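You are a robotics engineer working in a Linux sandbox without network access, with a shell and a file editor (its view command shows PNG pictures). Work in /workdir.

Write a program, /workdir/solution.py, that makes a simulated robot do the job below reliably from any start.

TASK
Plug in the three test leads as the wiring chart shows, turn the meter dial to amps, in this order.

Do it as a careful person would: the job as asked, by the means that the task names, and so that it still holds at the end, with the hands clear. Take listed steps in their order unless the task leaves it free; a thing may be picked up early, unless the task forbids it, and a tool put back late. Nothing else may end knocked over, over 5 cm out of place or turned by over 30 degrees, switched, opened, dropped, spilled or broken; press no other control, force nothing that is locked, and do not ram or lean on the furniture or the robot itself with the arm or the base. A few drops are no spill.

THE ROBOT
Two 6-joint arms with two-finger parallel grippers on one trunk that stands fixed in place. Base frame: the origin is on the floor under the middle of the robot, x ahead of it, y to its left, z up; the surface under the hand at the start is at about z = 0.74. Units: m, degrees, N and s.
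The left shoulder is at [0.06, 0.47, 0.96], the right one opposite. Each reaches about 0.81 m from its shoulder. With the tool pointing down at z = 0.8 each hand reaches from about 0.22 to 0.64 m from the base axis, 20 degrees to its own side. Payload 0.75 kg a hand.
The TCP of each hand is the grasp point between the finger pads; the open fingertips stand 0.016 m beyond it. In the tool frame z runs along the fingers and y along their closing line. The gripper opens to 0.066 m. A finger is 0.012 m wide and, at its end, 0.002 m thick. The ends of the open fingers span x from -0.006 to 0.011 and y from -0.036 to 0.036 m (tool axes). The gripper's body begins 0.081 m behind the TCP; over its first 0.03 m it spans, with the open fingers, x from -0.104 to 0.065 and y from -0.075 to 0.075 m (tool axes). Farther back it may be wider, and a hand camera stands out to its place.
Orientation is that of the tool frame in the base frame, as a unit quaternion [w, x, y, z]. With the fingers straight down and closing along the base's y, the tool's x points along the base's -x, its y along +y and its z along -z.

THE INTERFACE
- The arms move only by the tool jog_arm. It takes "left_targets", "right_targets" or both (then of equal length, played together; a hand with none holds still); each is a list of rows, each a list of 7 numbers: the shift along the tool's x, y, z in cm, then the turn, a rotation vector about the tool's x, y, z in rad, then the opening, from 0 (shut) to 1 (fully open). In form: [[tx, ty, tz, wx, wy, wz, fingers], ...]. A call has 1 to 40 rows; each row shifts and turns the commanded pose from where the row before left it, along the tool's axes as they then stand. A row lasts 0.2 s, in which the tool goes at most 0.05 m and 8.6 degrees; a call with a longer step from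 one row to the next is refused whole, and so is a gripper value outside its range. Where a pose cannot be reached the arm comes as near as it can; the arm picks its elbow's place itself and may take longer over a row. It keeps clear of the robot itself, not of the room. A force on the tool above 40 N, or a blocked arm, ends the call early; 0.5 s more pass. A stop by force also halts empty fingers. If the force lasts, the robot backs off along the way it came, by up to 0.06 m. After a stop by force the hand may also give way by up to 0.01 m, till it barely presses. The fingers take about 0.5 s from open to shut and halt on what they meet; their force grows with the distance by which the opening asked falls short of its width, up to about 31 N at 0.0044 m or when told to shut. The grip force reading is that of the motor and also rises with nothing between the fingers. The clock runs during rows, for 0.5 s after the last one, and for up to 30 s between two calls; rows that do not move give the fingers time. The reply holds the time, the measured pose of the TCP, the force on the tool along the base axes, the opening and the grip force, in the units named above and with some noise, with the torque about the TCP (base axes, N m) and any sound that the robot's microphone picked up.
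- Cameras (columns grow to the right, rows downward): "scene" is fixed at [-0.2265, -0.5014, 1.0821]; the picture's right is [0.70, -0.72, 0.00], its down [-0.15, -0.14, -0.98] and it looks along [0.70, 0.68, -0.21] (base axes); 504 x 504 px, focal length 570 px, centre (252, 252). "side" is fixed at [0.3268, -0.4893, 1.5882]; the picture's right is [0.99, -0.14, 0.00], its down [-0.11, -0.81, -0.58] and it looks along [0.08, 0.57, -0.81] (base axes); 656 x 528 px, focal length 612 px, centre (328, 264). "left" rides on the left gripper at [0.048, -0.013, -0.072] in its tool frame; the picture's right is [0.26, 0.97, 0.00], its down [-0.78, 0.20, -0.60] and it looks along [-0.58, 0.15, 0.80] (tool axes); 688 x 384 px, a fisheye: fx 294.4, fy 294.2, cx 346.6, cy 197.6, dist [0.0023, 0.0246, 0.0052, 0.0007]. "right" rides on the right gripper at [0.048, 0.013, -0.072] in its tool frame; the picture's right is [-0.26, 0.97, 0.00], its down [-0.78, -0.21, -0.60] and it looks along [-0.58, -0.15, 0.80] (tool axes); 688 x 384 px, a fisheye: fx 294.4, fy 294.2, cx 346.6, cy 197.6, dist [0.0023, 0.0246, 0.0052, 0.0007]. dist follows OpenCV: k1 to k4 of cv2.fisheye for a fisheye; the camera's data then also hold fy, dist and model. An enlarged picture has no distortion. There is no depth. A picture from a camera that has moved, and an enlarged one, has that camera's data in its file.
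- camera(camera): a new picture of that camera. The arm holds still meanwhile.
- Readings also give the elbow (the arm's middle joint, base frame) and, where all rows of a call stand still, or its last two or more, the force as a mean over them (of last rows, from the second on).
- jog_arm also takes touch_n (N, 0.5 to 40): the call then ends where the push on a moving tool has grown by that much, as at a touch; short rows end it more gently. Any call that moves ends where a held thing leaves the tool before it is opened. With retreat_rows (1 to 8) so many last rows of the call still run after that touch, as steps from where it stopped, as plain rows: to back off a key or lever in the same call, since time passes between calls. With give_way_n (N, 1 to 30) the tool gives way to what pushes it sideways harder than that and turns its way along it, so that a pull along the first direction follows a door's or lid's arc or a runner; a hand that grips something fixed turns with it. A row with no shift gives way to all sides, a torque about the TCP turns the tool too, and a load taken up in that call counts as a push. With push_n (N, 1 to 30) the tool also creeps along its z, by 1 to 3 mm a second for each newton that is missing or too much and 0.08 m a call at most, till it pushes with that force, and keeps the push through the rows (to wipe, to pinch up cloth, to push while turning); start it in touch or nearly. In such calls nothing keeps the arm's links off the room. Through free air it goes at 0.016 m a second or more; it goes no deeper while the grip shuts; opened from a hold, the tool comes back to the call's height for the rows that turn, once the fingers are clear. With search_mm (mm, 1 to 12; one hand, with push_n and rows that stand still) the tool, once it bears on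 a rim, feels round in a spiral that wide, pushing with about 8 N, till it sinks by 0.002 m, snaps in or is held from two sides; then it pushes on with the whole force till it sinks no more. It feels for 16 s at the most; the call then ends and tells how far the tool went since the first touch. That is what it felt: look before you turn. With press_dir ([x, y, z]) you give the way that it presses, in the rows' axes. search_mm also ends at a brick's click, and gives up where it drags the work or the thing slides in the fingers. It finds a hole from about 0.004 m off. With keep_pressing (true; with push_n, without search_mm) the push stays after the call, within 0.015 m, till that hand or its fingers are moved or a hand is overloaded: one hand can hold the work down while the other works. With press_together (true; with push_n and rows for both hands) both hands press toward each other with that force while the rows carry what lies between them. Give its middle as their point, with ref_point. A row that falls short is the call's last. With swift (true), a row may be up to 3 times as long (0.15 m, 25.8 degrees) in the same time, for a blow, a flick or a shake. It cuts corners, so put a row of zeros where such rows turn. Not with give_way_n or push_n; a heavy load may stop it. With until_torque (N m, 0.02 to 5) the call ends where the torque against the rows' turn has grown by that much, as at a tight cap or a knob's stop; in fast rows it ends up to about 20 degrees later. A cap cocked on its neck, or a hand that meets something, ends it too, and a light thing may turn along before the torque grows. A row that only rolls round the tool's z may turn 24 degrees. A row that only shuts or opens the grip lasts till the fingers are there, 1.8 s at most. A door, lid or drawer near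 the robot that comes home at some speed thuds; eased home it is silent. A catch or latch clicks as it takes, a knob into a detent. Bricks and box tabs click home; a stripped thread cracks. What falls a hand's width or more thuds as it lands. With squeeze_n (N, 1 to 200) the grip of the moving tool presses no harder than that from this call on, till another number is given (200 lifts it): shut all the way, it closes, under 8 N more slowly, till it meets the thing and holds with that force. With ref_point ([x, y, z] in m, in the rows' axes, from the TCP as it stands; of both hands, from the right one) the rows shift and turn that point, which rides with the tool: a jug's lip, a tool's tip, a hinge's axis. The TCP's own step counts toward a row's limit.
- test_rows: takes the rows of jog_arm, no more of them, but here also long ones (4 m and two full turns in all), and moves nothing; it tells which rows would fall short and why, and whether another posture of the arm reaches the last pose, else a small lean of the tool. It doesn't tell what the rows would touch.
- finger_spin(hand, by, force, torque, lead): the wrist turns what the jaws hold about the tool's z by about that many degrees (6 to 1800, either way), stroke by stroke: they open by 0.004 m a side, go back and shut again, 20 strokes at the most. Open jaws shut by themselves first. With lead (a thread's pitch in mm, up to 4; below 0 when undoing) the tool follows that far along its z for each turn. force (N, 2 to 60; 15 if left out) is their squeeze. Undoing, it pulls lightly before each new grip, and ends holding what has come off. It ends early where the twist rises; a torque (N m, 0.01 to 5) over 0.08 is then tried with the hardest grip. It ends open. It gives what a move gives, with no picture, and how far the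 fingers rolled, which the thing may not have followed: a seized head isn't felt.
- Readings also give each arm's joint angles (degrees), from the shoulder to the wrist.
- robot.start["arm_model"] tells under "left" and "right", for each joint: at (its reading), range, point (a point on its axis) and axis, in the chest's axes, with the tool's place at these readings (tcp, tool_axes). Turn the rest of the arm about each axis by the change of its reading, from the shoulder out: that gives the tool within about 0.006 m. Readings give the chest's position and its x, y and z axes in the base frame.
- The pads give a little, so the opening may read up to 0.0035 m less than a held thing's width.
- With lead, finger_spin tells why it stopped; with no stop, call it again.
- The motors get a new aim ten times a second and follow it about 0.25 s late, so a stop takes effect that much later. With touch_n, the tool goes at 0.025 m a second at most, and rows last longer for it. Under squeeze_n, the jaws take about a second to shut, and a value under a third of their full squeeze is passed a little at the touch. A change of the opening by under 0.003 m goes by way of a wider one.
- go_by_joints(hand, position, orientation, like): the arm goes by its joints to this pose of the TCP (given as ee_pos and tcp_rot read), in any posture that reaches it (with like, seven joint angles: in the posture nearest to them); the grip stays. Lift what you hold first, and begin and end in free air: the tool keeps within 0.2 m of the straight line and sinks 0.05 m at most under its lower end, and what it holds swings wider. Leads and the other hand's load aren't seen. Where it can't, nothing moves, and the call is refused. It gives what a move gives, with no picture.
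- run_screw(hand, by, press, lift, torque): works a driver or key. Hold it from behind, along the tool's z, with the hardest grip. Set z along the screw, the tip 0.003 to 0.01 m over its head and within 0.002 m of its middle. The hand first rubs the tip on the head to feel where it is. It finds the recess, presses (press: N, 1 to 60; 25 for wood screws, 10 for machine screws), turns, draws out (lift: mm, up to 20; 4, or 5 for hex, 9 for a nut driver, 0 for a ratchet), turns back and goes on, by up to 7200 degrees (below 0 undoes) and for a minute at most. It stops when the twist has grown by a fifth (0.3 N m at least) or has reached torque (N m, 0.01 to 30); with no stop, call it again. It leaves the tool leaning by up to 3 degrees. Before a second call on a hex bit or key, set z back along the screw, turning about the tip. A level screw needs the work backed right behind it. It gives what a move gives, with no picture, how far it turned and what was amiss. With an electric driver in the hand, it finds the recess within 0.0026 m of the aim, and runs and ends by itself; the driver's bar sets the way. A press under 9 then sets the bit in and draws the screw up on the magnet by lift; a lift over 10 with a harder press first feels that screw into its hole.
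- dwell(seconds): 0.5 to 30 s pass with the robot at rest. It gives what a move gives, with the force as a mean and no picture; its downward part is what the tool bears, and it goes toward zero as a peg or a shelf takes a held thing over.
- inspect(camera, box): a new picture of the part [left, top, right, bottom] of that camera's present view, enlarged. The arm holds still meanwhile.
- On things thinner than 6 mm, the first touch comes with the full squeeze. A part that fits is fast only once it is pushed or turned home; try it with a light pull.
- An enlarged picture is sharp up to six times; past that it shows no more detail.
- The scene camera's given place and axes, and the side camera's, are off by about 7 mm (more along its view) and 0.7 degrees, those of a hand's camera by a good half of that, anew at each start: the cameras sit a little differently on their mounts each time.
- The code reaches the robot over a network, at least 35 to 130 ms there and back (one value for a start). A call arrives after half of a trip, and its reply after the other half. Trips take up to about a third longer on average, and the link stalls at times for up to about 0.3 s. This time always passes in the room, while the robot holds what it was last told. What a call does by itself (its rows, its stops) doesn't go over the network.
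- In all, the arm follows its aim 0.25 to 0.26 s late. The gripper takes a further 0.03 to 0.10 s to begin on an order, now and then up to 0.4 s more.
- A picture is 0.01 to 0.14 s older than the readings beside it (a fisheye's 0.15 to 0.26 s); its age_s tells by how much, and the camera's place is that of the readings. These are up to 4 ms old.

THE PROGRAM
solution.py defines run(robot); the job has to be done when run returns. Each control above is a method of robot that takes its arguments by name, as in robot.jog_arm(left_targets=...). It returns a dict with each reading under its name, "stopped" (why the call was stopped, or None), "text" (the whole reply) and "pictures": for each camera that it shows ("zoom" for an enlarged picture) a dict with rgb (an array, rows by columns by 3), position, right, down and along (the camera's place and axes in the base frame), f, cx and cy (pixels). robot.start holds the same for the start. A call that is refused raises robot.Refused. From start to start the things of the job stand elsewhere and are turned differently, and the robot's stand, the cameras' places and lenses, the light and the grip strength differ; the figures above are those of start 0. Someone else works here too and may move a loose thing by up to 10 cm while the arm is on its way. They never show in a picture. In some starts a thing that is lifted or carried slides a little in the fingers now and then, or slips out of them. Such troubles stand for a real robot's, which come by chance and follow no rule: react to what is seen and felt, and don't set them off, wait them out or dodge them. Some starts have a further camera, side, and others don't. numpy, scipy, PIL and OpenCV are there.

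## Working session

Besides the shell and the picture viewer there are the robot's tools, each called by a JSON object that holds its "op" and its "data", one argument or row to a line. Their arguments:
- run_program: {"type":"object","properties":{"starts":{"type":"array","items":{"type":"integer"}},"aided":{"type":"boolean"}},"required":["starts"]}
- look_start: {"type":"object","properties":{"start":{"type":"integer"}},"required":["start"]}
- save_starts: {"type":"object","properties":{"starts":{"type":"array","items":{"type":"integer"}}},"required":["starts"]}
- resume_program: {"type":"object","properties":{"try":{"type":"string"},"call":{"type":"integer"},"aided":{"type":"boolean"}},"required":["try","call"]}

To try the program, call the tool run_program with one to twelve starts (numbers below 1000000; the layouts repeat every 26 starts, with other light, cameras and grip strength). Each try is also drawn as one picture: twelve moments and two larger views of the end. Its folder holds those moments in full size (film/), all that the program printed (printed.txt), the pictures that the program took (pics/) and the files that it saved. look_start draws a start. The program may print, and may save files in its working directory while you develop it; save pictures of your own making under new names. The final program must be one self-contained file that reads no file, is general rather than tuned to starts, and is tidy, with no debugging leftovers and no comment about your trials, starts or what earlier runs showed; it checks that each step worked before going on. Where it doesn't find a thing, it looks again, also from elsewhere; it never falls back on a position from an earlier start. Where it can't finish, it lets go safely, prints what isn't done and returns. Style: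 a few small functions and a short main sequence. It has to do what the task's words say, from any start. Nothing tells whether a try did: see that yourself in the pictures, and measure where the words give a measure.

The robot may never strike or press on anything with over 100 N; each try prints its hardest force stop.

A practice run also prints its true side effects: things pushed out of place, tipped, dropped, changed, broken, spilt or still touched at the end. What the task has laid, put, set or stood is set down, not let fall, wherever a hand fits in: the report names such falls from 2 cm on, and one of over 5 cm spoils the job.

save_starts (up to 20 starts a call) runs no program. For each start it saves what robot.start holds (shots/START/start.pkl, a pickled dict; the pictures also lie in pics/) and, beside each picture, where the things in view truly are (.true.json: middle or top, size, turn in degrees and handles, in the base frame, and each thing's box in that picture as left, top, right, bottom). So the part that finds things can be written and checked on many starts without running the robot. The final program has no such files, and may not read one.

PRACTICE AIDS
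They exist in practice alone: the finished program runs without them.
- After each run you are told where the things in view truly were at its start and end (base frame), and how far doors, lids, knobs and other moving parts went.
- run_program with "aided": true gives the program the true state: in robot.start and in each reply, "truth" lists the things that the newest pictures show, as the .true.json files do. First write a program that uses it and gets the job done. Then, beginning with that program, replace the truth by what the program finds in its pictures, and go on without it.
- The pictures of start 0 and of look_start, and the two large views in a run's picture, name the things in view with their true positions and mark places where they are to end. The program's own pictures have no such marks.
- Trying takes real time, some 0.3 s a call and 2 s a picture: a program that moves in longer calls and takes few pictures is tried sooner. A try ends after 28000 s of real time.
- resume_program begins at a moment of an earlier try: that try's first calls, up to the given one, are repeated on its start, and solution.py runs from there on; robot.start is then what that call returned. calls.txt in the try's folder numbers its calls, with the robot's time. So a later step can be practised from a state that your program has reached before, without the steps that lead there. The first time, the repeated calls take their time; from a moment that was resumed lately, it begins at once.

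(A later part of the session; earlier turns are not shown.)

```bash
cd /workdir && cat src/p3_vision.py
```

```text
# ---------------------------------------------------------------- what the things look like

GREEN, ORANGE, BRASS, WHITE = (75, 130, 100), (190, 90, 25), (170, 135, 60), (205, 200, 190)
GREY, LIGHT, DARK, BLUE = (62, 62, 64), (140, 145, 130), (35, 34, 32), (75, 90, 105)
COLOURS = {"black": (40, 40, 40), "yellow": (190, 155, 30), "red": (165, 40, 38)}
SOCKETS = {"supply": {"-": (-30, 38), "GND": (0, 38), "+": (30, 38)},
           "jig": {"-": (-20, -42), "+": (20, -42)},
           "meter": {"A": (-26, -68), "COM": (0, -68), "V": (26, -68)}}
CIRCLE = np.array([turn(z=angle)[:3, 0] for angle in range(0, 360, 10)])
BALL = np.vstack([carry(turn(x=angle), CIRCLE[::3]) for angle in range(0, 180, 30)])


def tones(rgb):
    """Brightness and two hues, on a scale on which shadows and colour casts are mere offsets."""
    return cv2.transform(np.log(np.float32(rgb) + 6), np.float32([[0.17, 0.17, 0.17], [1, -1, 0], [0, 0.6, -0.6]]))


def muted(rgb):
    """Tones in which a red lead doesn't outshine what lies beside it."""
    return np.minimum(tones(rgb), np.float32([np.inf, 0.2, np.inf]))


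def hues(rgb):
    """Colour without brightness, in which a shiny thing shows only by its outline."""
    return cv2.transform(np.float32(rgb), np.float32([[0, 0, 0], [1, -1, 0], [0, 0.5, -0.5]]) / 150)


def whiteness(rgb):
    """Brightness in which the coloured leads are dark."""
    return tones(np.repeat(np.min(rgb, axis=2, keepdims=True), 3, axis=2))


def colour_masks(rgb):
    _, redness, yellowness = cv2.split(tones(rgb))
    return {"black": (abs(redness) < 0.18) & (yellowness < 0.15), "yellow": (abs(redness - 0.15) < 0.25) & (yellowness > 0.22),
            "red": (redness > 0.35) & (yellowness < 0.22)}


def patch(colour, left, right, bottom, top, heights=(0,)):
    return [(colour, grid((left, right), (bottom, top), heights))]


def disc(colour, x, y, radius, z=0):
    return [(colour, CIRCLE * radius + (x, y, z))]


def cross(colour, x, y):
    return patch(colour, x - 3.8, x + 3.8, y - 0.8, y + 0.8) + patch(colour, x - 0.8, x + 0.8, y - 3.8, y + 3.8)


def sockets(device, colours, line):
    return [part for centre, colour in zip(SOCKETS[device].values(), colours)
            for paint, radius in ((line, 8.55), (colour, 8.15), (line, 3.25), (DARK, 2.7))
            for part in disc(paint, *centre, radius)]


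def cone(*rings):
    return np.vstack([carry(shift(x) @ turn(y=90), CIRCLE * radius) for x, radius in rings])


def rounded(corners, radius):
    return (corners[:, None] + BALL * radius).reshape(-1, 3)


# A look is the colour behind a thing, the part of its x-y plane that is compared, its convex parts, and in what palette.
Look = collections.namedtuple("Look", "ground window parts palette", defaults=[tones])
FACES = {
    "supply": Look(GREEN, (-54, 54, 0, 138),
                   patch(LIGHT, -50.5, 50.5, 2, 135) + patch(DARK, -43.7, 43.7, 76, 117)
                   + patch(BLUE, -42.5, 42.5, 123.5, 129.5) + disc(DARK, -24, 63.7, 6.2) + disc(DARK, 24, 63.7, 6.2)
                   + patch(DARK, -33.5, -26.6, 22.5, 25.7) + cross(DARK, 30, 21.8)
                   + sockets("supply", (DARK, (35, 110, 50), COLOURS["red"]), (100, 105, 100))),
    "jig": Look(GREEN, (-52, 52, -58, 62),
                patch(GREY, -47.5, 47.5, -59, 59, (0, -30)) + patch((20, 80, 30), -31, 31, -8, 37, (2,))
                + patch(LIGHT, -28, -1, 10, 33, (4,)) + patch(BRASS, -42, 42, -5, 3, (4, 8))
                + patch(LIGHT, -37, 37, 49, 55.4) + patch(WHITE, -40.7, -33.8, -40.8, -37.5) + cross(WHITE, 36.9, -41.4)
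                + sockets("jig", (DARK, COLOURS["red"]), LIGHT)),
    "meter": Look(GREEN, (-50, 50, -90, 92),
                  patch(ORANGE, -47, 47, -91, 91, (-4, -36)) + patch(GREY, -41, 41, -85, 85)
                  + patch(LIGHT, -32.8, 32.8, 39.1, 71.3) + patch(LIGHT, -32.5, -1, 74.8, 81)
                  + sockets("meter", (COLOURS["red"], DARK, COLOURS["red"]), LIGHT)),
}
PIN = (165, 150, 125), cone((15, 1.9), (28.8, 1.9), (30.6, 1), (31, 0.3))
PLUGS = {name: Look(GREEN, (-37, 38, -13, 13),
                    [PIN, (colour, cone((-45, 1.8), (-27, 1.8))), (colour, cone((-27.3, 2.8), (-15, 4.5))),
                     (colour, rounded(grid((-13, 13), (-4, 4), (-4, 4)), 2))], tones if name == "red" else muted)
         for name, colour in COLOURS.items()}
LEADS = {name: look._replace(window=(-20, 20, -9, 9), parts=[(COLOURS[name], cone((-30, 1.8), (30, 1.8)))])
         for name, look in PLUGS.items()}
DIAL = Look(DARK, (-19, 19, -12, 12), patch(WHITE, 5, 18, -1.5, 1.5), whiteness)
SOCKET_ROWS = {"supply": (-46, 46, 14, 74), "jig": (-46, 46, -56, -28), "meter": (-46, 46, -89, -56)}


def fingertips(opening):
    """The look of the fingers, from the middle between their ends."""
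    half = opening / 2
    finger = np.vstack([grid((-5, 5), (half, half + 1.5), [0]), grid((-15, 15), (half, half + 11.5), [-40])])
    return Look(GREEN, (-20, 12, -half - 14, half + 14), [(DARK, finger), (DARK, finger * (1, -1, 1))])


# ---------------------------------------------------------------- seeing


def blur(image, sigma):
    return cv2.GaussianBlur(image, (0, 0), sigma)


def texture(tone):
    """A picture's edges, all brought to the same contrast."""
    band = blur(tone, 1.0) - blur(tone, 3.5)
    return band / np.sqrt(blur(np.einsum("ijk,ijk->ij", band, band), 5) + 0.03 ** 2)[..., None]


def thick(mask, width):
    """The parts of a mask that are at least this wide."""
    return cv2.morphologyEx(cv2.medianBlur(np.uint8(mask), 5), cv2.MORPH_OPEN, cv2.getStructuringElement(cv2.MORPH_ELLIPSE, (width, width)))


def best_fit(fits):
    return max(fits, key=lambda fit: fit[0])


class View:
    """An enlarged picture, in which things are found by comparing it with drawings of them."""

    def __init__(self, picture):
        self.rgb = np.ascontiguousarray(picture["rgb"])
        self.pose = shift(*np.multiply(picture["position"], 1000))
        self.pose[:3, :3] = np.transpose([picture[axis] for axis in ("right", "down", "along")])
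        self.lens = np.array([[picture["f"], 0, picture["cx"]], [0, picture["f"], picture["cy"]], [0, 0, 1]])
        self.whole = np.ones(self.rgb.shape[:2], np.uint8)
        self.softened = [self.rgb] + [blur(self.rgb, 0.8 * 2 ** level) for level in range(4)]

    def unwarp(self, pose, window, cell):
        """What is seen in a window of the pose's x-y plane, and which cells are in the picture."""
        left, right, bottom, top = window
        seen = inv(self.pose) @ pose
        warp = self.lens @ seen[:3, [0, 1, 3]] @ [[cell, 0, left], [0, cell, bottom], [0, 0, 1]]
        level = int(np.clip(np.log2(cell * self.lens[0, 0] / norm(place(seen))) - 0.3, 0, 4))
        size = int((right - left) / cell), int((top - bottom) / cell)
        flags = cv2.WARP_INVERSE_MAP | cv2.INTER_LINEAR
        image = cv2.warpPerspective(self.softened[level], warp, size, flags=flags, borderMode=cv2.BORDER_REPLICATE)
        inside = cv2.warpPerspective(self.whole, warp, size, flags=flags)
        return image, cv2.erode(inside, np.ones((5, 5), np.uint8))

    def flatten(self, look, pose, cell):
        image, inside = self.unwarp(pose, look.window, cell)
        return texture(look.palette(image)) * inside[..., None], inside

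    def draw(self, look, pose, cell):
        """The texture that flatten would give if the thing stood at this pose."""
        left, right, bottom, top = look.window
        size = int((right - left) / cell), int((top - bottom) / cell)
        eye = place(inv(pose) @ self.pose)
        image = np.full((size[1] * 6, size[0] * 6, 3), look.ground, np.uint8)
        for colour, points in look.parts:
            flat = eye[:2] + (points - eye)[:, :2] * eye[2] / (eye[2] - points[:, 2:])
            corners = ((flat - (left, bottom)) / cell * 6 + 2.5) * 16
            cv2.fillConvexPoly(image, cv2.convexHull(np.int32(corners)), colour, shift=4)
        return texture(look.palette(cv2.resize(image, size, interpolation=cv2.INTER_AREA)))

    def search(self, look, guesses, reach, cell, count=1):
        """The best few places for the thing, with each guess slid about in its own x-y plane."""
        hits, steps = [], int(reach / cell)
        wider = look._replace(window=np.add(look.window, np.array([-1, 1, -1, 1]) * steps * cell))
        for guess in guesses:
            drawing = self.draw(look, guess, cell)
            match = cv2.matchTemplate(self.flatten(wider, guess, cell)[0], drawing, cv2.TM_CCORR) / norm(drawing) ** 2
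            for _ in range(count):
                _, score, _, spot = cv2.minMaxLoc(match)
                hits.append((score, guess @ shift(*(np.array(spot) - steps) * cell)))
                cv2.circle(match, spot, 12, -1, -1)
        best = []
        for score, pose in sorted(hits, key=lambda hit: -hit[0]):
            if len(best) < count and all(distance(pose, other) > 20 for other in best):
                best.append(pose)
        return best

    def align(self, look, guess, cells, doubt=(20, 20, 20, 5, 5, 10)):
        """Refine a pose from coarse cells to fine ones; returns how well it fits (up to 1) and the pose."""
        pose, stiffness = guess, 3 / np.square(doubt)
        for cell in cells:
            for step in range(9):
                if step % 3 == 0:
                    drawing = self.draw(look, pose, cell)
                    energy = np.einsum("ijk,ijk->ij", drawing, drawing)
                    rows, columns = np.nonzero(blur(energy, 1.5) > 0.1)
                    points = np.c_[columns * cell + look.window[0], rows * cell + look.window[2], 0 * rows]
                    rays = points - place(inv(pose) @ self.pose)
                    along_y, along_x = (slope[rows, columns] / cell for slope in np.gradient(drawing, axis=(0, 1)))
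                    along_z = -(along_x * rays[:, :1] + along_y * rays[:, 1:2]) / rays[:, 2:]
                    slides = np.stack([along_x, along_y, along_z], -1)
                    slopes = np.concatenate([slides, np.radians(np.cross(points[:, None], slides))], -1).reshape(-1, 6)
                image, inside = self.flatten(look, pose, cell)
                both, own = (blur(np.einsum("ijk,ijk->ij", image, other), 3) for other in (drawing, image))
                likeness = np.clip(both / np.sqrt((own + 0.05) * (blur(energy, 3) + 0.05)), 0, 1)
                weighted = slopes.T * np.repeat((likeness ** 4 * inside)[rows, columns], 3)
                drift = inv(guess) @ pose
                pull = stiffness * np.r_[place(drift), rotation_vector(drift)]
                change = np.linalg.solve(weighted @ slopes + np.diag(stiffness),
                                         weighted @ (drawing - image)[rows, columns].ravel() - pull)
                pose = pose @ shift(*change[:3]) @ turn(*change[3:])
        return (likeness * energy).sum() / (energy * (0.5 + 0.5 * inside)).sum(), pose

    def ground(self, height):
        """Where the middle of the picture meets this height."""
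        ray = self.pose[:3, :3] @ inv(self.lens) @ [self.rgb.shape[1] / 2, self.rgb.shape[0] / 2, 1]
        return place(self.pose) + ray * (height - self.pose[2, 3]) / ray[2]

    def apart(self, first, second):
        """How far one pose lies beside the line of sight to another."""
        rays = [place(pose) - place(self.pose) for pose in (first, second)]
        return norm(np.cross(*rays)) / norm(rays[1])

    def colour(self, pose):
        """The name of the colour that a plug at this pose has."""
        pixels = carry(inv(self.pose) @ pose, grid(range(-10, 11, 2), (-2, 0, 2), [5])) @ self.lens.T
        columns, rows = np.int32(np.clip(pixels[:, :2] / pixels[:, 2:], 0, np.subtract(self.rgb.shape[1::-1], 1))).T
        masks = colour_masks([self.softened[1][rows, columns]])
        return max(masks, key=lambda name: masks[name].sum())

    def off_mat(self, pose, window, cell):
        """For a window of the table: which cells have each lead's colour, and in which the green mat doesn't show."""
        image, inside = self.unwarp(pose, window, cell)
        mat = np.median(self.rgb[::32, ::32], axis=(0, 1), keepdims=True)
        dark = image.max(2) < 0.5 * mat.max()
        _, redness, yellowness = cv2.split(tones(image))
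        return dict(colour_masks(image), black=dark), dark | (redness > -0.2) | (yellowness < tones(mat)[..., 2] - 0.14) | (inside == 0)

    def clutter(self, plane, reach):
        """Boxes, as a pose and two corners, round the small things that stand about on the table."""
        _, _, sizes, _ = cv2.connectedComponentsWithStats(thick(self.off_mat(plane, (-reach, reach, -reach, reach), 1)[1], 23))
        for corner, size in zip(sizes[:, :2] - reach, sizes[:, 2:4]):
            if max(size) < 90 and max(*-corner, *corner + size) < reach:
                yield plane @ shift(*corner + size / 2), ((*-size / 2, 0), (*size / 2, 45))

    def strands(self, plane, window):
        """For each lead, a map of the table in which its unbroken stretches are numbered."""
        masks, covered = self.off_mat(plane, window, 0.5)
        clear = cv2.distanceTransform(1 - thick(covered, 60), cv2.DIST_L2, 5) > 30
        for colour, mask in masks.items():
            _, numbers, sizes, _ = cv2.connectedComponentsWithStats(np.uint8(blur(np.float32(mask & clear), 2) > 0.6))
            yield colour, numbers * (sizes[:, cv2.CC_STAT_HEIGHT] > 50)[numbers]

    def spots(self, colour, plane, reach):
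        """The middles of those patches of this colour in a plane that have about the size of a plug."""
        image, inside = self.unwarp(plane, (-reach, reach, -reach, reach), 1)
        cores = cv2.distanceTransform(colour_masks(image)[colour] * inside, cv2.DIST_L2, 5) > 4
        _, _, sizes, middles = cv2.connectedComponentsWithStats(np.uint8(cores))
        return [plane @ shift(*middle - reach) for size, middle in zip(sizes[:, -1], middles) if 40 < size < 500]
```

```bash
cd /workdir && cat src/p4_bench.py
```

```text
# ---------------------------------------------------------------- the bench, and how to reach things on it

TABLE = 740.0
UP = np.array([0.0, 0.0, 1.0])
BODIES = {"supply": ((-52, 0, -180), (52, 140, 0)), "jig": ((-48, -60, -30), (48, 60, 2)),
          "meter": ((-47, -91, -36), (47, 91, 2))}
STAND = ((-500, -420, 0), (183, 420, 835))
DIAL_TOP = shift(0, -12, 17)
PIN_TIP, PIN_LENGTH = shift(31), 16
HAND_POINTS = np.vstack(
    [grid((-x, x), (-y, y), [z]) for x, y, z in ((6, 11, 14), (11, 16, 0), (16, 20, -15), (21, 27, -30), (28, 37, -52))]
    + [grid((-20, 5, 30), range(-75, 76, 15), (-78, -103)), grid((40, 64), (-26, -9, 9, 26), (-73, -100)),
       grid((-108, -75, -45), (-21, 21), (-98, -130)), grid((-35, 35), (-35, 35), (-150, -200, -240))])
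HAND_MARGINS = 0.06 * norm(HAND_POINTS - (0, 0, 14), axis=1)

Plug = collections.namedtuple("Plug", "score colour pose")
Hold = collections.namedtuple("Hold", "lean side yaw back")


def grasp(lean, side=0, yaw=0, back=0, pitch=0):
    """The tool's pose on a plug whose pin points along x, with the fingertips down on the table.

    The tool leans over the cable, so that its camera sees the pin. A plug with a pitch rests on its pin's tip.
    """
    depth = max(0, 0.65 * pitch - 4) / np.cos(np.radians(lean - pitch)) - 10 - abs(lean - pitch) / 12
    return shift(-5 - back - pitch / 8) @ turn(z=yaw) @ turn(x=side) @ turn(y=-lean) @ turn(x=180) @ shift(z=depth)


def pitch_of(plug):
    return np.degrees(np.arcsin(-plug[2, 0]))


def unrolled(plug):
    return shift(*place(plug)) @ turn(z=heading(plug[:, 0])) @ turn(y=pitch_of(plug))


def squared(hold):
    """The yaw that is left of a hold once the jaws have turned the plug square to themselves."""
    return 180 * round(hold.yaw / 180)


def above(tool, height):
    """The tool drawn back from a lying plug, which stays in sight between the fingers."""
    back = np.array([max(tool[2, 0], 0.15), 0, tool[2, 2]])
    return tool @ shift(*back * height / norm(back))


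def facing(mouth, pin):
    """The tool drawn back from a socket, so that its camera sees the socket beyond the pin."""
    return mouth @ inv(pin) @ shift(*place(pin) - (44, 0, 85))


def gap(tool, pose, corners):
    """How far the hand stays from a box at this pose; below zero if it reaches into it."""
    points = carry(inv(pose) @ tool, HAND_POINTS)
    outside = np.maximum(corners[0] - points, points - corners[1])
    return np.min(norm(np.maximum(outside, 0), axis=1) + np.minimum(outside.max(1), 0) - HAND_MARGINS)


class Bench:
    """Where the devices and the loose plugs were last seen, and which sockets are filled."""

    def __init__(self):
        self.faces, self.plugs, self.filled = {}, [], set()
        self.unseen = set(FACES)  # the devices that have to be looked for
        self.order = tuple(WIRING)  # in which the leads are plugged in
        self.tried = collections.Counter()  # the arms and holds tried since the last plug went in
        self.fumbles = 0  # the grips that have failed in a row
        self.view = None  # the last look at the table
        self.clutter = []  # boxes round the other things on it

    def socket(self, device, name, bearing=0):
        """The frame of a socket's mouth, with x into the hole and z towards the hand."""
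        return self.faces[device] @ shift(*SOCKETS[device][name]) @ turn(z=bearing) @ turn(y=90)

    def note_loose_things(self, view, plugs):
        """Keep the clutter and the loose plugs that a look shows; returns these plugs."""
        clutter = [box for box in view.clutter(shift(*view.ground(TABLE)), 190) if all(distance(box[0], plug.pose) > 25 for plug in plugs)]
        plugs = [plug for plug in plugs if all(
            view.apart(plug.pose, self.socket(*socket) @ shift(-15)) > (35 if socket in WIRING[plug.colour] else 15)
            for socket in self.filled)]
        self.view = view
        self.clutter = clutter + [old for old in self.clutter if all(distance(new[0], old[0]) > 30 for new in clutter)]
        self.plugs = plugs + [old for old in self.plugs if not any(
            new.colour == old.colour and distance(new.pose, old.pose) < 60 for new in plugs)]
        if clutter: say("   clutter", [(*place(p)[:2].round().tolist(), *np.multiply(c[1][:2], 2).tolist()) for p, c in clutter])  #D
        return plugs

    def room(self, tool):
        """How far the opened hand stays from the clutter."""
        return min((gap(tool, *box) - 6 for box in self.clutter), default=np.inf)

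    def clearance(self, tool):
        boxes = [(np.eye(4), STAND)] + [(face, BODIES[device]) for device, face in self.faces.items()]
        boxes += [(self.socket(*socket), ((-65, -2, -2), (0, 2, 2))) for socket in self.filled]
        return min(carry(tool, HAND_POINTS[HAND_POINTS[:, 2] < -60])[:, 2].min() - TABLE, *[gap(tool, *box) for box in boxes])

    def ease(self, arm, tool, *approach):
        """Above zero if the arm can work at this pose, and the higher the more room it has."""
        slack, wrist_bend = arm.slack(tool), arm.inverse(tool)[4]
        return slack if slack < 0 else min(15, 2 * slack, wrist_bend / 2 - 7, *map(self.clearance, (tool, *approach)))

    def staleness(self, arm, hold):
        """How often this hold, or one like it, has been tried in vain."""
        return sum(count for (side, other), count in self.tried.items() if side == arm.side and norm(np.subtract(other, hold)) < 12)

    def picks(self, arms, plug, leans, sides, yaws, backs=(0,), least=0):
        """The arms and holds that can take a plug, each with its merit."""
        for arm, hold in itertools.product(arms, map(Hold._make, grid(leans, sides, yaws, backs))):
            tool = plug @ grasp(*hold)
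            ease = min(self.ease(arm, tool, above(tool, 40), above(tool, 80)), self.room(tool))
            penalty = 0.6 * abs(hold.side) + 0.25 * abs(hold.yaw - squared(hold)) + 2.4 * hold.back ** 0.5 + 6 * self.staleness(arm, hold)
            if ease > least:
                yield min(ease, 2 * ease - 5) - penalty, arm, hold

    def best_bearing(self, arm, socket, hold):
        """From which side of a socket the hand works best; returns the merit and the bearing."""
        middle, span = (90, 30) if socket[0] == "supply" else (-90, 50)
        options = [(-np.inf, middle)]
        for offset in range(-span, span + 1, 10):
            mouth, pin = self.socket(*socket, middle + offset), inv(hold) @ PIN_TIP
            ease = min(self.ease(arm, mouth @ shift(PIN_LENGTH) @ inv(pin)), self.ease(arm, facing(mouth, pin)) + 5)
            if ease > 0:
                options.append((ease - 5 * abs(offset) / span, middle + offset))
        return max(options)

    def good_enough(self, arms, socket):
        """The merit that a way of plugging in needs; it falls with each try."""
        best = max(self.best_bearing(arm, socket, grasp(40))[0] for arm in arms)
        return min(5, best - 3) - 2 * sum(self.tried.values())

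    def plan_plugging(self, arms, plug, socket):
        """An arm and a hold with which the plug can be both picked up and pushed in, if there are any."""
        options, needed = [], self.good_enough(arms, socket)
        for arm, lean in itertools.product(arms, (40, 33, 26)):
            merit = self.best_bearing(arm, socket, grasp(lean))[0]
            if merit > needed:
                options += [(merit + 0.6 * lean + ease, arm, hold)
                            for ease, _, hold in self.picks([arm], plug, [lean], range(-14, 15, 7), range(-24, 25, 12), least=3)]
        return best_fit(options)[1:] if options else None

    def free_spots(self, plug, anchor, view):
        """Poses for a plug on the table with their costs: best where the mat is bare and the lead can swing round flat."""
        front = min(self.socket(device, name)[0, 3] for device in SOCKETS for name in SOCKETS[device])
        right, left = self.faces["meter"][1, 3] - 90, self.faces["supply"][1, 3] + 100
        spots = []
        for x, y, swing in grid(np.arange(265, max(front - 60, 330), 25), np.arange(right, left, 25), range(-180, 180, 15)):
            spot = shift(x, y, TABLE + 6) @ turn(z=heading(plug[:, 0]) + swing)
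            from_pivot = place(shift(150) @ inv(plug) @ spot)[:2]
            slack = np.interp(from_pivot[0], (50, 150), (1, 0.3))
            buckling = slack * abs(swing - heading(from_pivot)) / 5 + max(0, 110 - norm(from_pivot)) / 4
            if anchor is None or 110 < distance(spot, anchor) < 340:
                covered = min(15, 200 * view.off_mat(spot, (-40, 36, -22, 22), 2)[1].mean()) if view else 0
                spots.append((abs(distance(spot, plug) - 50) / 25 + buckling + covered, spot))
        return sorted(spots, key=lambda spot: spot[0])

    def plan_shifting(self, arms, plug, socket, anchor, view=None):
        """An arm, a hold and the tool's pose for laying a plug where it can be taken up properly."""
        able = [arm for arm in arms if self.best_bearing(arm, socket, grasp(40))[0] > self.good_enough(arms, socket)]
        handy = list(itertools.islice(((cost, spot) for cost, spot in self.free_spots(plug, anchor, view)
                                       if any(arm.slack(spot @ grasp(40)) > 8 for arm in able)
                                       and min(self.clearance(spot @ grasp(40)), self.room(spot @ grasp(40))) > 20), 150))
        picks = [*self.picks(arms, plug, range(-26, 41, 11), range(-20, 21, 10), range(-30, 31, 15)),
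                 *self.picks(arms, plug, range(-26, 20, 11), range(-20, 21, 10), range(150, 211, 15)),
                 *self.picks(arms, plug, range(-15, 30, 11), (-10, 0, 10), range(-40, 41, 20), backs=(45, 70, 95))]
        options = []
        for merit, arm, hold in sorted(picks, key=lambda pick: -pick[0])[:40]:
            for cost, spot in handy:
                tool = spot @ grasp(hold.lean, 0, squared(hold), hold.back)
                if self.ease(arm, tool) > 4 and arm.turns_short_way(plug @ grasp(*hold), tool):
                    options.append((merit - cost, arm, hold, tool))
                    break
        if not options:
            raise Trouble("a plug lies out of reach")
        return best_fit(options)[1:]
```

```bash
cd /workdir && sed -n 1,330p src/p5_job.py
```

```text
# ---------------------------------------------------------------- looking and getting about

WIDE, CLOSE = [186, 0, 506, 320], [216, 50, 476, 310]
FINGERTIPS = shift(2.5, 0, 16)
INSIDE = 7  # a pin that is deeper than this has found the hole
PLUG_WIDTHS, LEAD_WIDTHS = (9, 13.5), (0.5, 5)  # as the shut fingers read them
FLAT = (20, 20, 20, 0.5, 0.5, 20)
LIKELY = {"black": 0.53, "yellow": 0.57, "red": 0.62}


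class Hand(Arm):
    """An arm with its camera, at work on the bench."""

    def __init__(self, robot, side, bench):
        super().__init__(robot, side)
        self.bench, self.other = bench, None
        self.rest_pose = shift(260, -400 * self.sign, 1050) @ turn(y=180)
        self.mount, self.mount_score = None, 0.42
        self.looking_tilt = np.eye(3)  # the hand's tilt when it looks down at the bench
        self.load = None  # the plug in the fingers, as it lay, and the tool's pose as it was taken

    def see(self, box):
        view = View(self.robot.inspect(camera=self.side, box=box)["pictures"]["zoom"])
        view.pose = inv(self.forward(self.joints, as_read=True)) @ view.pose
        if self.mount is None:
            self.mount = view.pose
        if self.mount_score < 0.7 and self.width > 40:
            self.find_mount(view)
        view.pose = self.pose @ self.mount
        note(pose=view.pose, tool=self.pose)  #D
        return view

    def find_mount(self, view):
        """Work out where the camera truly sits, from where it sees the fingertips."""
        look = fingertips(self.width)
        guesses = [FINGERTIPS @ shift(-0.55 * z, 0, z) for z in range(-12, 13, 4)]
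        score, tips = view.align(look, view.search(look, guesses, 14, 0.8)[0], (0.8, 0.3), (20, 20, 20, 0.05, 0.05, 0.5))
        say("mount", self.side, round(score, 2), place(inv(FINGERTIPS) @ tips))  #D
        if score > self.mount_score:
            self.mount, self.mount_score = FINGERTIPS @ inv(tips) @ view.pose, score

    def travel(self, goal, *onward):
        """Go to the goal, high enough to clear what stands on the way, with the other arm out of it."""
        if goal is not self.rest_pose:
            self.other.park()
        for height in max(self.pose[2, 3], goal[2, 3]) + np.arange(0, 200, 30):
            stops = [raised(self.pose, height), raised(goal, height)]
            if height > 990 or all(self.bench.clearance(self.forward(joints)) > 25 for joints in self.line(*stops)):
                break
        self.move(*[stop for stop, end in zip(stops, (self.pose, goal)) if distance(stop, end) > 1], goal, *onward)
        self.stops = 0

    def park(self):
        if distance(self.pose, self.rest_pose) > 30:
            self.travel(self.rest_pose)

    def look_at(self, point, slant=0):
        """Look down at a point of the bench, and note the devices and the loose plugs that show."""
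        self.reset_tilt()
        self.opening = FULL_OPENING
        target = shift(*point[:2], TABLE + 20) @ turn(z=0.7 * heading(point[:2] - self.shoulder[:2]))
        poses = [target @ turn(y=195 - tilt) @ shift(78, 20 * self.sign, -230)
                 for tilt in sorted(range(0, 66, 5), key=lambda tilt: abs(tilt - slant))]
        self.travel(max(poses, key=lambda pose: min(0, self.slack(pose), pose[0, 3] - 190)))
        self.reset_tilt(self.looking_tilt)
        view = self.see(WIDE)
        faces = sorted(((*find_face(view, device), device) for device in FACES), key=lambda found: -found[0])
        say("   faces", [(d, round(sc, 2)) for sc, _, d in faces])  #D
        faces = {device: pose for score, pose, device in faces if score > (0.4 if device in self.bench.unseen else 0.5)}
        self.bench.unseen -= set(faces)
        self.bench.filled -= {(device, name) for device, name in self.bench.filled
                              if device in faces and hole_shows(view, faces[device], device, name)}
        fix = next((self.level(upright(device, pose), UP) for device, pose in faces.items()), np.eye(4))
        view.pose, self.looking_tilt = fix @ view.pose, self.tilt
        self.bench.faces.update({device: standing(device, fix @ pose) for device, pose in faces.items()})
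        plugs = self.bench.note_loose_things(view, find_plugs(view))
        self.reset_tilt()
        say("LOOK", self.side, point[:2], {d: brief(self.bench.faces[d]) for d in faces}, [f"{p.colour} {p.score:.2f} {brief(p.pose)}" for p in plugs])  #D
        return plugs


def upright(device, face):
    return face[:3, 1 if device == "supply" else 2]


def standing(device, face):
    """The nearest pose in which the device stands flat on the table."""
    pose = shift(*place(face)[:2], TABLE) @ turn(z=heading(face[:, 0]))
    return pose @ (turn(x=90) if device == "supply" else shift(z=-BODIES[device][0][2]))


def find_face(view, device):
    if device == "supply":
        guesses = [shift(*view.ground(TABLE + 70)) @ turn(z=yaw) @ turn(x=90) @ shift(0, -70, depth)
                   for yaw in range(-150, -29, 15) for depth in range(-160, 161, 40)]
    else:
        guesses = [shift(*view.ground(TABLE - BODIES[device][0][2])) @ turn(z=yaw) for yaw in range(-160, -19, 5)]
    return view.align(FACES[device], view.search(FACES[device], guesses, 180, 3)[0], (3, 1.5, 0.8), (20, 20, 20, 10, 10, 10))


def hole_shows(view, face, device, name):
    x, y = SOCKETS[device][name]
    look = FACES[device]._replace(window=(x - 6, x + 6, y - 6, y + 6))
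    say("   hole", device, name, view.align(look, face, [0.5], (1, 1, 0.1, 0.1, 0.1, 0.1))[0])  #D
    return view.align(look, face, [0.5], (1, 1, 0.1, 0.1, 0.1, 0.1))[0] > 0.55


def find_plugs(view):
    table = shift(*view.ground(TABLE + 6))
    reach, yaws = 0.7 * distance(view.pose, table), np.array([turn(z=yaw) for yaw in range(0, 360, 12)])
    fits, plugs = [], []
    for colour, look in PLUGS.items():
        guesses = view.search(look, table @ yaws, reach, 2, count=5)
        guesses += [view.search(look, spot @ yaws, 10, 2)[0] for spot in view.spots(colour, table, reach)]
        fits += [(*view.align(look, guess @ turn(z=flip), (1.5, 0.8), FLAT), colour)
                 for guess in guesses if view.colour(guess) == colour for flip in (0, 180)]
    for score, pose, colour in sorted(fits, key=lambda fit: -fit[0]):
        if score > LIKELY[colour] - 0.08 and all(view.apart(pose, plug.pose) > 9 for plug in plugs):
            plugs.append(Plug(score - LIKELY[colour], colour, pose))
    return plugs


def nearest(hands, point):
    return min(hands, key=lambda hand: norm(hand.shoulder[:2] - point[:2]))


def find_devices(hands, bench):
    """Look for each unseen device where it last stood, and then along the back of the bench."""
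    for device, face in list(bench.faces.items()):
        if device in bench.unseen:
            nearest(hands, place(face)).look_at(place(face), 25)
    for slant, x, y in grid((25, 40), (540, 620, 460), (190, 20, -170, -300, -60, 320)):
        if not bench.unseen:
            return
        nearest(hands, (x, y)).look_at(np.array([x, y]), int(slant))
    raise Trouble("a device wasn't found")


def order_leads(hands, bench):
    """Choose an order that winds no lead round another: one that lies on top first, else the one nearer the devices."""
    votes = collections.Counter()
    if STATE: return True  #D
    for point in grid([400], (-190, -50, 90, 230, 370)):
        nearest(hands, point).look_at(point, 10)
        strands = bench.view.strands(shift(z=TABLE + 2), (200, 560, point[1] - 170, point[1] + 170))
        for (first, own), (second, other) in itertools.permutations(strands, 2):
            nearer = other.any(1) & (np.argmax(own > 0, 1) > np.argmax(other > 0, 1))
            touched = set(other[blur(np.float32(own > 0), 3) > 0.05]) - {0}  # A lead on top cuts the other in two.
            votes[first, second] += nearer.sum() + 600 * len(touched)
    bench.order = max(itertools.permutations(WIRING), key=lambda order: sum(votes[pair] for pair in itertools.combinations(order, 2)))
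    say("VOTES", bench.order, {a[0] + b[0]: int(v) for (a, b), v in votes.items()})  #D
    return True


def find_plug(hands, bench, colour, side):
    """Look for a lead's loose plug where one was seen, then on this side of the bench (1 is left), then all over."""
    places = np.vstack([grid([370], (190, 60, 320, -60, -190, -320)), grid([490, 270], (200, 350, 50, -90, -230, -370))])
    for slant, needed in ((10, 0), (0, -0.04), (35, -0.08)):
        hints = [place(plug.pose) for plug in bench.plugs if plug.colour == colour and plug.score > needed - 0.04]
        for point in [*sorted(hints, key=lambda at: -side * at[1]), *places * (1, side)]:
            plugs = nearest(hands, point).look_at(point, slant)
            found = [plug for plug in plugs if plug.colour == colour and plug.score > needed]
            if found:
                return max(found, key=lambda plug: side * plug.pose[1, 3])
    raise Trouble(f"no loose {colour} plug was found")


# ---------------------------------------------------------------- handling plugs


def sight_plug(hand, colour, guess, reach, pitches):
    """Find a lying plug from close by; its lead may have rolled it onto an edge, or may hold its tail up."""
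    view, look, cells = hand.see(CLOSE), PLUGS[colour], (1.2, 0.6, 0.3)
    guesses = [shift(*place(guess)) @ turn(z=heading(guess[:, 0]) + yaw) for yaw in range(-20, 21, 10)]
    score, plain = view.align(look, view.search(look, guesses, reach, 1.2)[0], cells, FLAT)
    fits = [(score, plain), view.align(look, plain @ turn(x=45), cells, FLAT)]
    for pitch in pitches:
        score, pose = view.align(look, plain @ turn(y=pitch), cells, (20, 20, 20, 0.5, 15, 20))
        if 12 < pitch_of(pose) < 50 and distance(pose, plain) < 12:
            fits.append((score - 0.04, pose @ turn(y=-6)))  # Such a fit overrates the pitch.
    score, pose = best_fit(fits)
    say("sight", colour, round(score, 2), brief(pose), place(inv(guess) @ pose), rotation_vector(inv(guess) @ pose))  #D
    if pitch_of(pose) > 5: say("PITCH", round(pitch_of(pose)), [round(float(f[0]), 2) for f in fits])  #D
    note(plug=pose, colour=colour)  #D
    if score < LIKELY[colour] - 0.2 or view.colour(pose) != colour:
        raise Trouble(f"the {colour} plug isn't where it was seen")
    return unrolled(pose)


def hover(hand, hold, tool):
    """Begin a try with this hold: bring the open hand over the tool's pose; returns its height there."""
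    hand.bench.tried[hand.side, tuple(hold)] += 1
    hand.bench.fumbles += 1
    for x, y in grid((330, 400), (0, -150 * hand.sign)):
        if hand.mount_score < 0.57:  # The fingertips show best against the bare mat.
            hand.look_at(np.array([x, y]))
    hand.opening = 56
    height = next((h for h in range(100, 160, 15) if hand.bench.clearance(above(tool, h)) > 20), 160)
    hand.travel(above(tool, height))
    return height


def straddle(hand, plug, hold, pitches=()):
    """Set the fingertips down on either side of a lying plug; returns its pitch."""
    def tool(pose):
        if hand.slack(pose @ grasp(*hold)) < -8:
            raise Trouble(f"the {plug.colour} plug can't be reached as it lies")
        return pose @ grasp(*hold, pitch_of(pose))

    height = hover(hand, hold, tool(plug.pose))
    first, start = sight_plug(hand, plug.colour, plug.pose, 30, pitches), place(hand.pose)
    hand.opening = 36
    hand.move(above(tool(first), height - 15), above(tool(first), 30))
    pose = sight_plug(hand, plug.colour, first, 14, pitches)
    if pitch_of(pose) > 5:
        hand.move(above(tool(pose), 28))
        pose = sight_plug(hand, plug.colour, pose, 14, pitches)
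    else:
        way = place(hand.pose) - start
        pose[:3, 3] = place(hand.level(place(first) - place(pose) + way, way) @ pose)
    say("tilt", rotation_vector(hand.tilt))  #D
    hand.opening = 22 + 0.35 * abs(hold.yaw - squared(hold))
    hand.move(above(tool(pose), 14), step=10)
    touch_down(hand, tool(pose))
    hand.load = plug._replace(pose=pose), hand.pose
    return pitch_of(pose)


def close_in(hand, hold):
    """Narrow the jaws, so that the fingers slip off whatever lies beside the plug and reach the table."""
    hand.grip(15 + 0.15 * abs(hold.yaw - squared(hold)))
    touch_down(hand, hand.pose)


def lift(hand, plug, widths=PLUG_WIDTHS):
    hand.grip(0)
    hand.move(above(hand.pose, 18), step=10)
    say("width", hand.width)  #D
    check_grip(hand, widths)
    hand.bench.fumbles = 0
    hand.bench.plugs = [other for other in hand.bench.plugs if other.colour != plug.colour or distance(other.pose, plug.pose) > 40]


def pick_up(hand, plug, hold):
    """Take a lying plug deep between the fingers; returns its pose in the tool's frame."""
    pitch = straddle(hand, plug, hold, (20, 40))
    close_in(hand, hold)
    lean = heading([-hand.pose[2, 2], hand.pose[2, 0]]) + pitch
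    lift(hand, plug)
    held = sight_held(hand, plug.colour, inv(grasp(lean, pitch=pitch)) @ shift(z=1.6 - abs(hold.side) / 12))
    hand.move(above(hand.pose, 70))
    hand.reset_tilt()
    return held


def shift_plug(hand, plug, hold, tool):
    """Take a plug by its top, above any lead that lies beside it, and lay it down with the tool at this pose."""
    straddle(hand, plug, hold)
    if abs(hold.side) > 10:
        close_in(hand, hold)
    else:
        hand.move(shift(z=3.5 - abs(hold.side) / 5) @ hand.pose)
    lift(hand, plug)
    hand.reset_tilt()
    lay_down(hand, tool)


def tow_plug(hand, plug, hold, tool):
    """Pinch the lead behind a plug that lies too close to something, and lay it down with the tool at this pose."""
    height = hover(hand, hold, plug.pose @ grasp(*hold))
    guess = plug.pose @ shift(-5 - hold.back, 0, -4)
    lead = hand.see(CLOSE).search(LEADS[plug.colour], [guess @ turn(z=yaw) for yaw in range(-32, 33, 8)], hold.back / 4, 1)[0]
    pinch = plug.pose @ shift(y=-place(inv(lead) @ guess)[1]) @ grasp(*hold)
    say("lead", place(inv(guess) @ lead), heading((inv(guess) @ lead)[:, 0]))  #D
    hand.opening = 24
    hand.move(above(pinch, height - 15), above(pinch, 22), step=15)
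    touch_down(hand, pinch)
    hand.load = plug, hand.pose
    lift(hand, plug, LEAD_WIDTHS)
    lay_down(hand, tool)


def advance(hand, held, frame, step, free):
    """Step a held frame along this frame's x axis until it meets something; up to `free` that is unlikely."""
    axis, drag = frame[:3, 0], 9
    depth = depth_in(hand, held, frame)
    for _ in range(12):
        hand.nudge(held, frame @ shift(depth + step), axis)
        trace("step", hand, held, frame)  #D
        before, depth = depth, depth_in(hand, held, frame)
        if -hand.force @ axis > drag + 6 or hand.strain(held) @ axis > (3.5 if depth > free else 6):
            return
        drag = np.clip(-hand.force @ axis, 3, drag)
        if before + 0.7 * step < depth < free:
            hand.tare()


def touch_down(hand, tool):
    """Lower the hand to this pose, and on until it bears lightly on what is under it."""
    frame = shift(*place(tool @ FINGERTIPS)) @ turn(y=90)
    tips = inv(tool) @ frame
    advance(hand, tips, frame, 3.8, -5)
    hand.press(tips, hand.pose @ tips, 2)
    trace("down", hand, tips, frame)  #D


def sight_held(hand, colour, held):
    """The pose of the plug in the fingers: its pitch from the whole of it, its place from its front against the mat."""
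    def front(guess):
        look = PLUGS[colour]._replace(window=(8, 36, -10, 10), palette=hues)
        score, pose = view.align(look, view.search(look, [guess], 9, 0.3)[0], (0.3, 0.15), (10, 10, 0.01, 0.01, 0.01, 0.3))
        return pose if score > 0.25 else guess

    view = hand.see(CLOSE)
    rough = front(hand.pose @ held)
    whole = PLUGS[colour]._replace(window=(-30, 36, -10, 10), palette=tones)
    fits = [view.align(whole, rough @ turn(y=pitch), (0.6, 0.3, 0.15), (10, 10, 10, 0.01, 15, 1)) for pitch in (-10, 0, 15)]
    pitch = discounted(rotation_vector(inv(rough) @ best_fit(fits)[1])[1], 3)
    pose = front(rough @ PIN_TIP @ turn(y=pitch) @ inv(PIN_TIP))
    say("in hand", place(inv(hand.pose @ held) @ rough), "pitch", round(pitch, 1), "tip", place(inv(rough @ PIN_TIP) @ best_fit(fits)[1] @ PIN_TIP))  #D
    note(plug=pose, colour=colour)  #D
    return inv(hand.pose) @ pose


def check_grip(hand, widths=PLUG_WIDTHS):
    if not widths[0] < hand.width < widths[1]:
        raise Trouble("the fingers don't hold what they should")


def lay_down(hand, tool):
```

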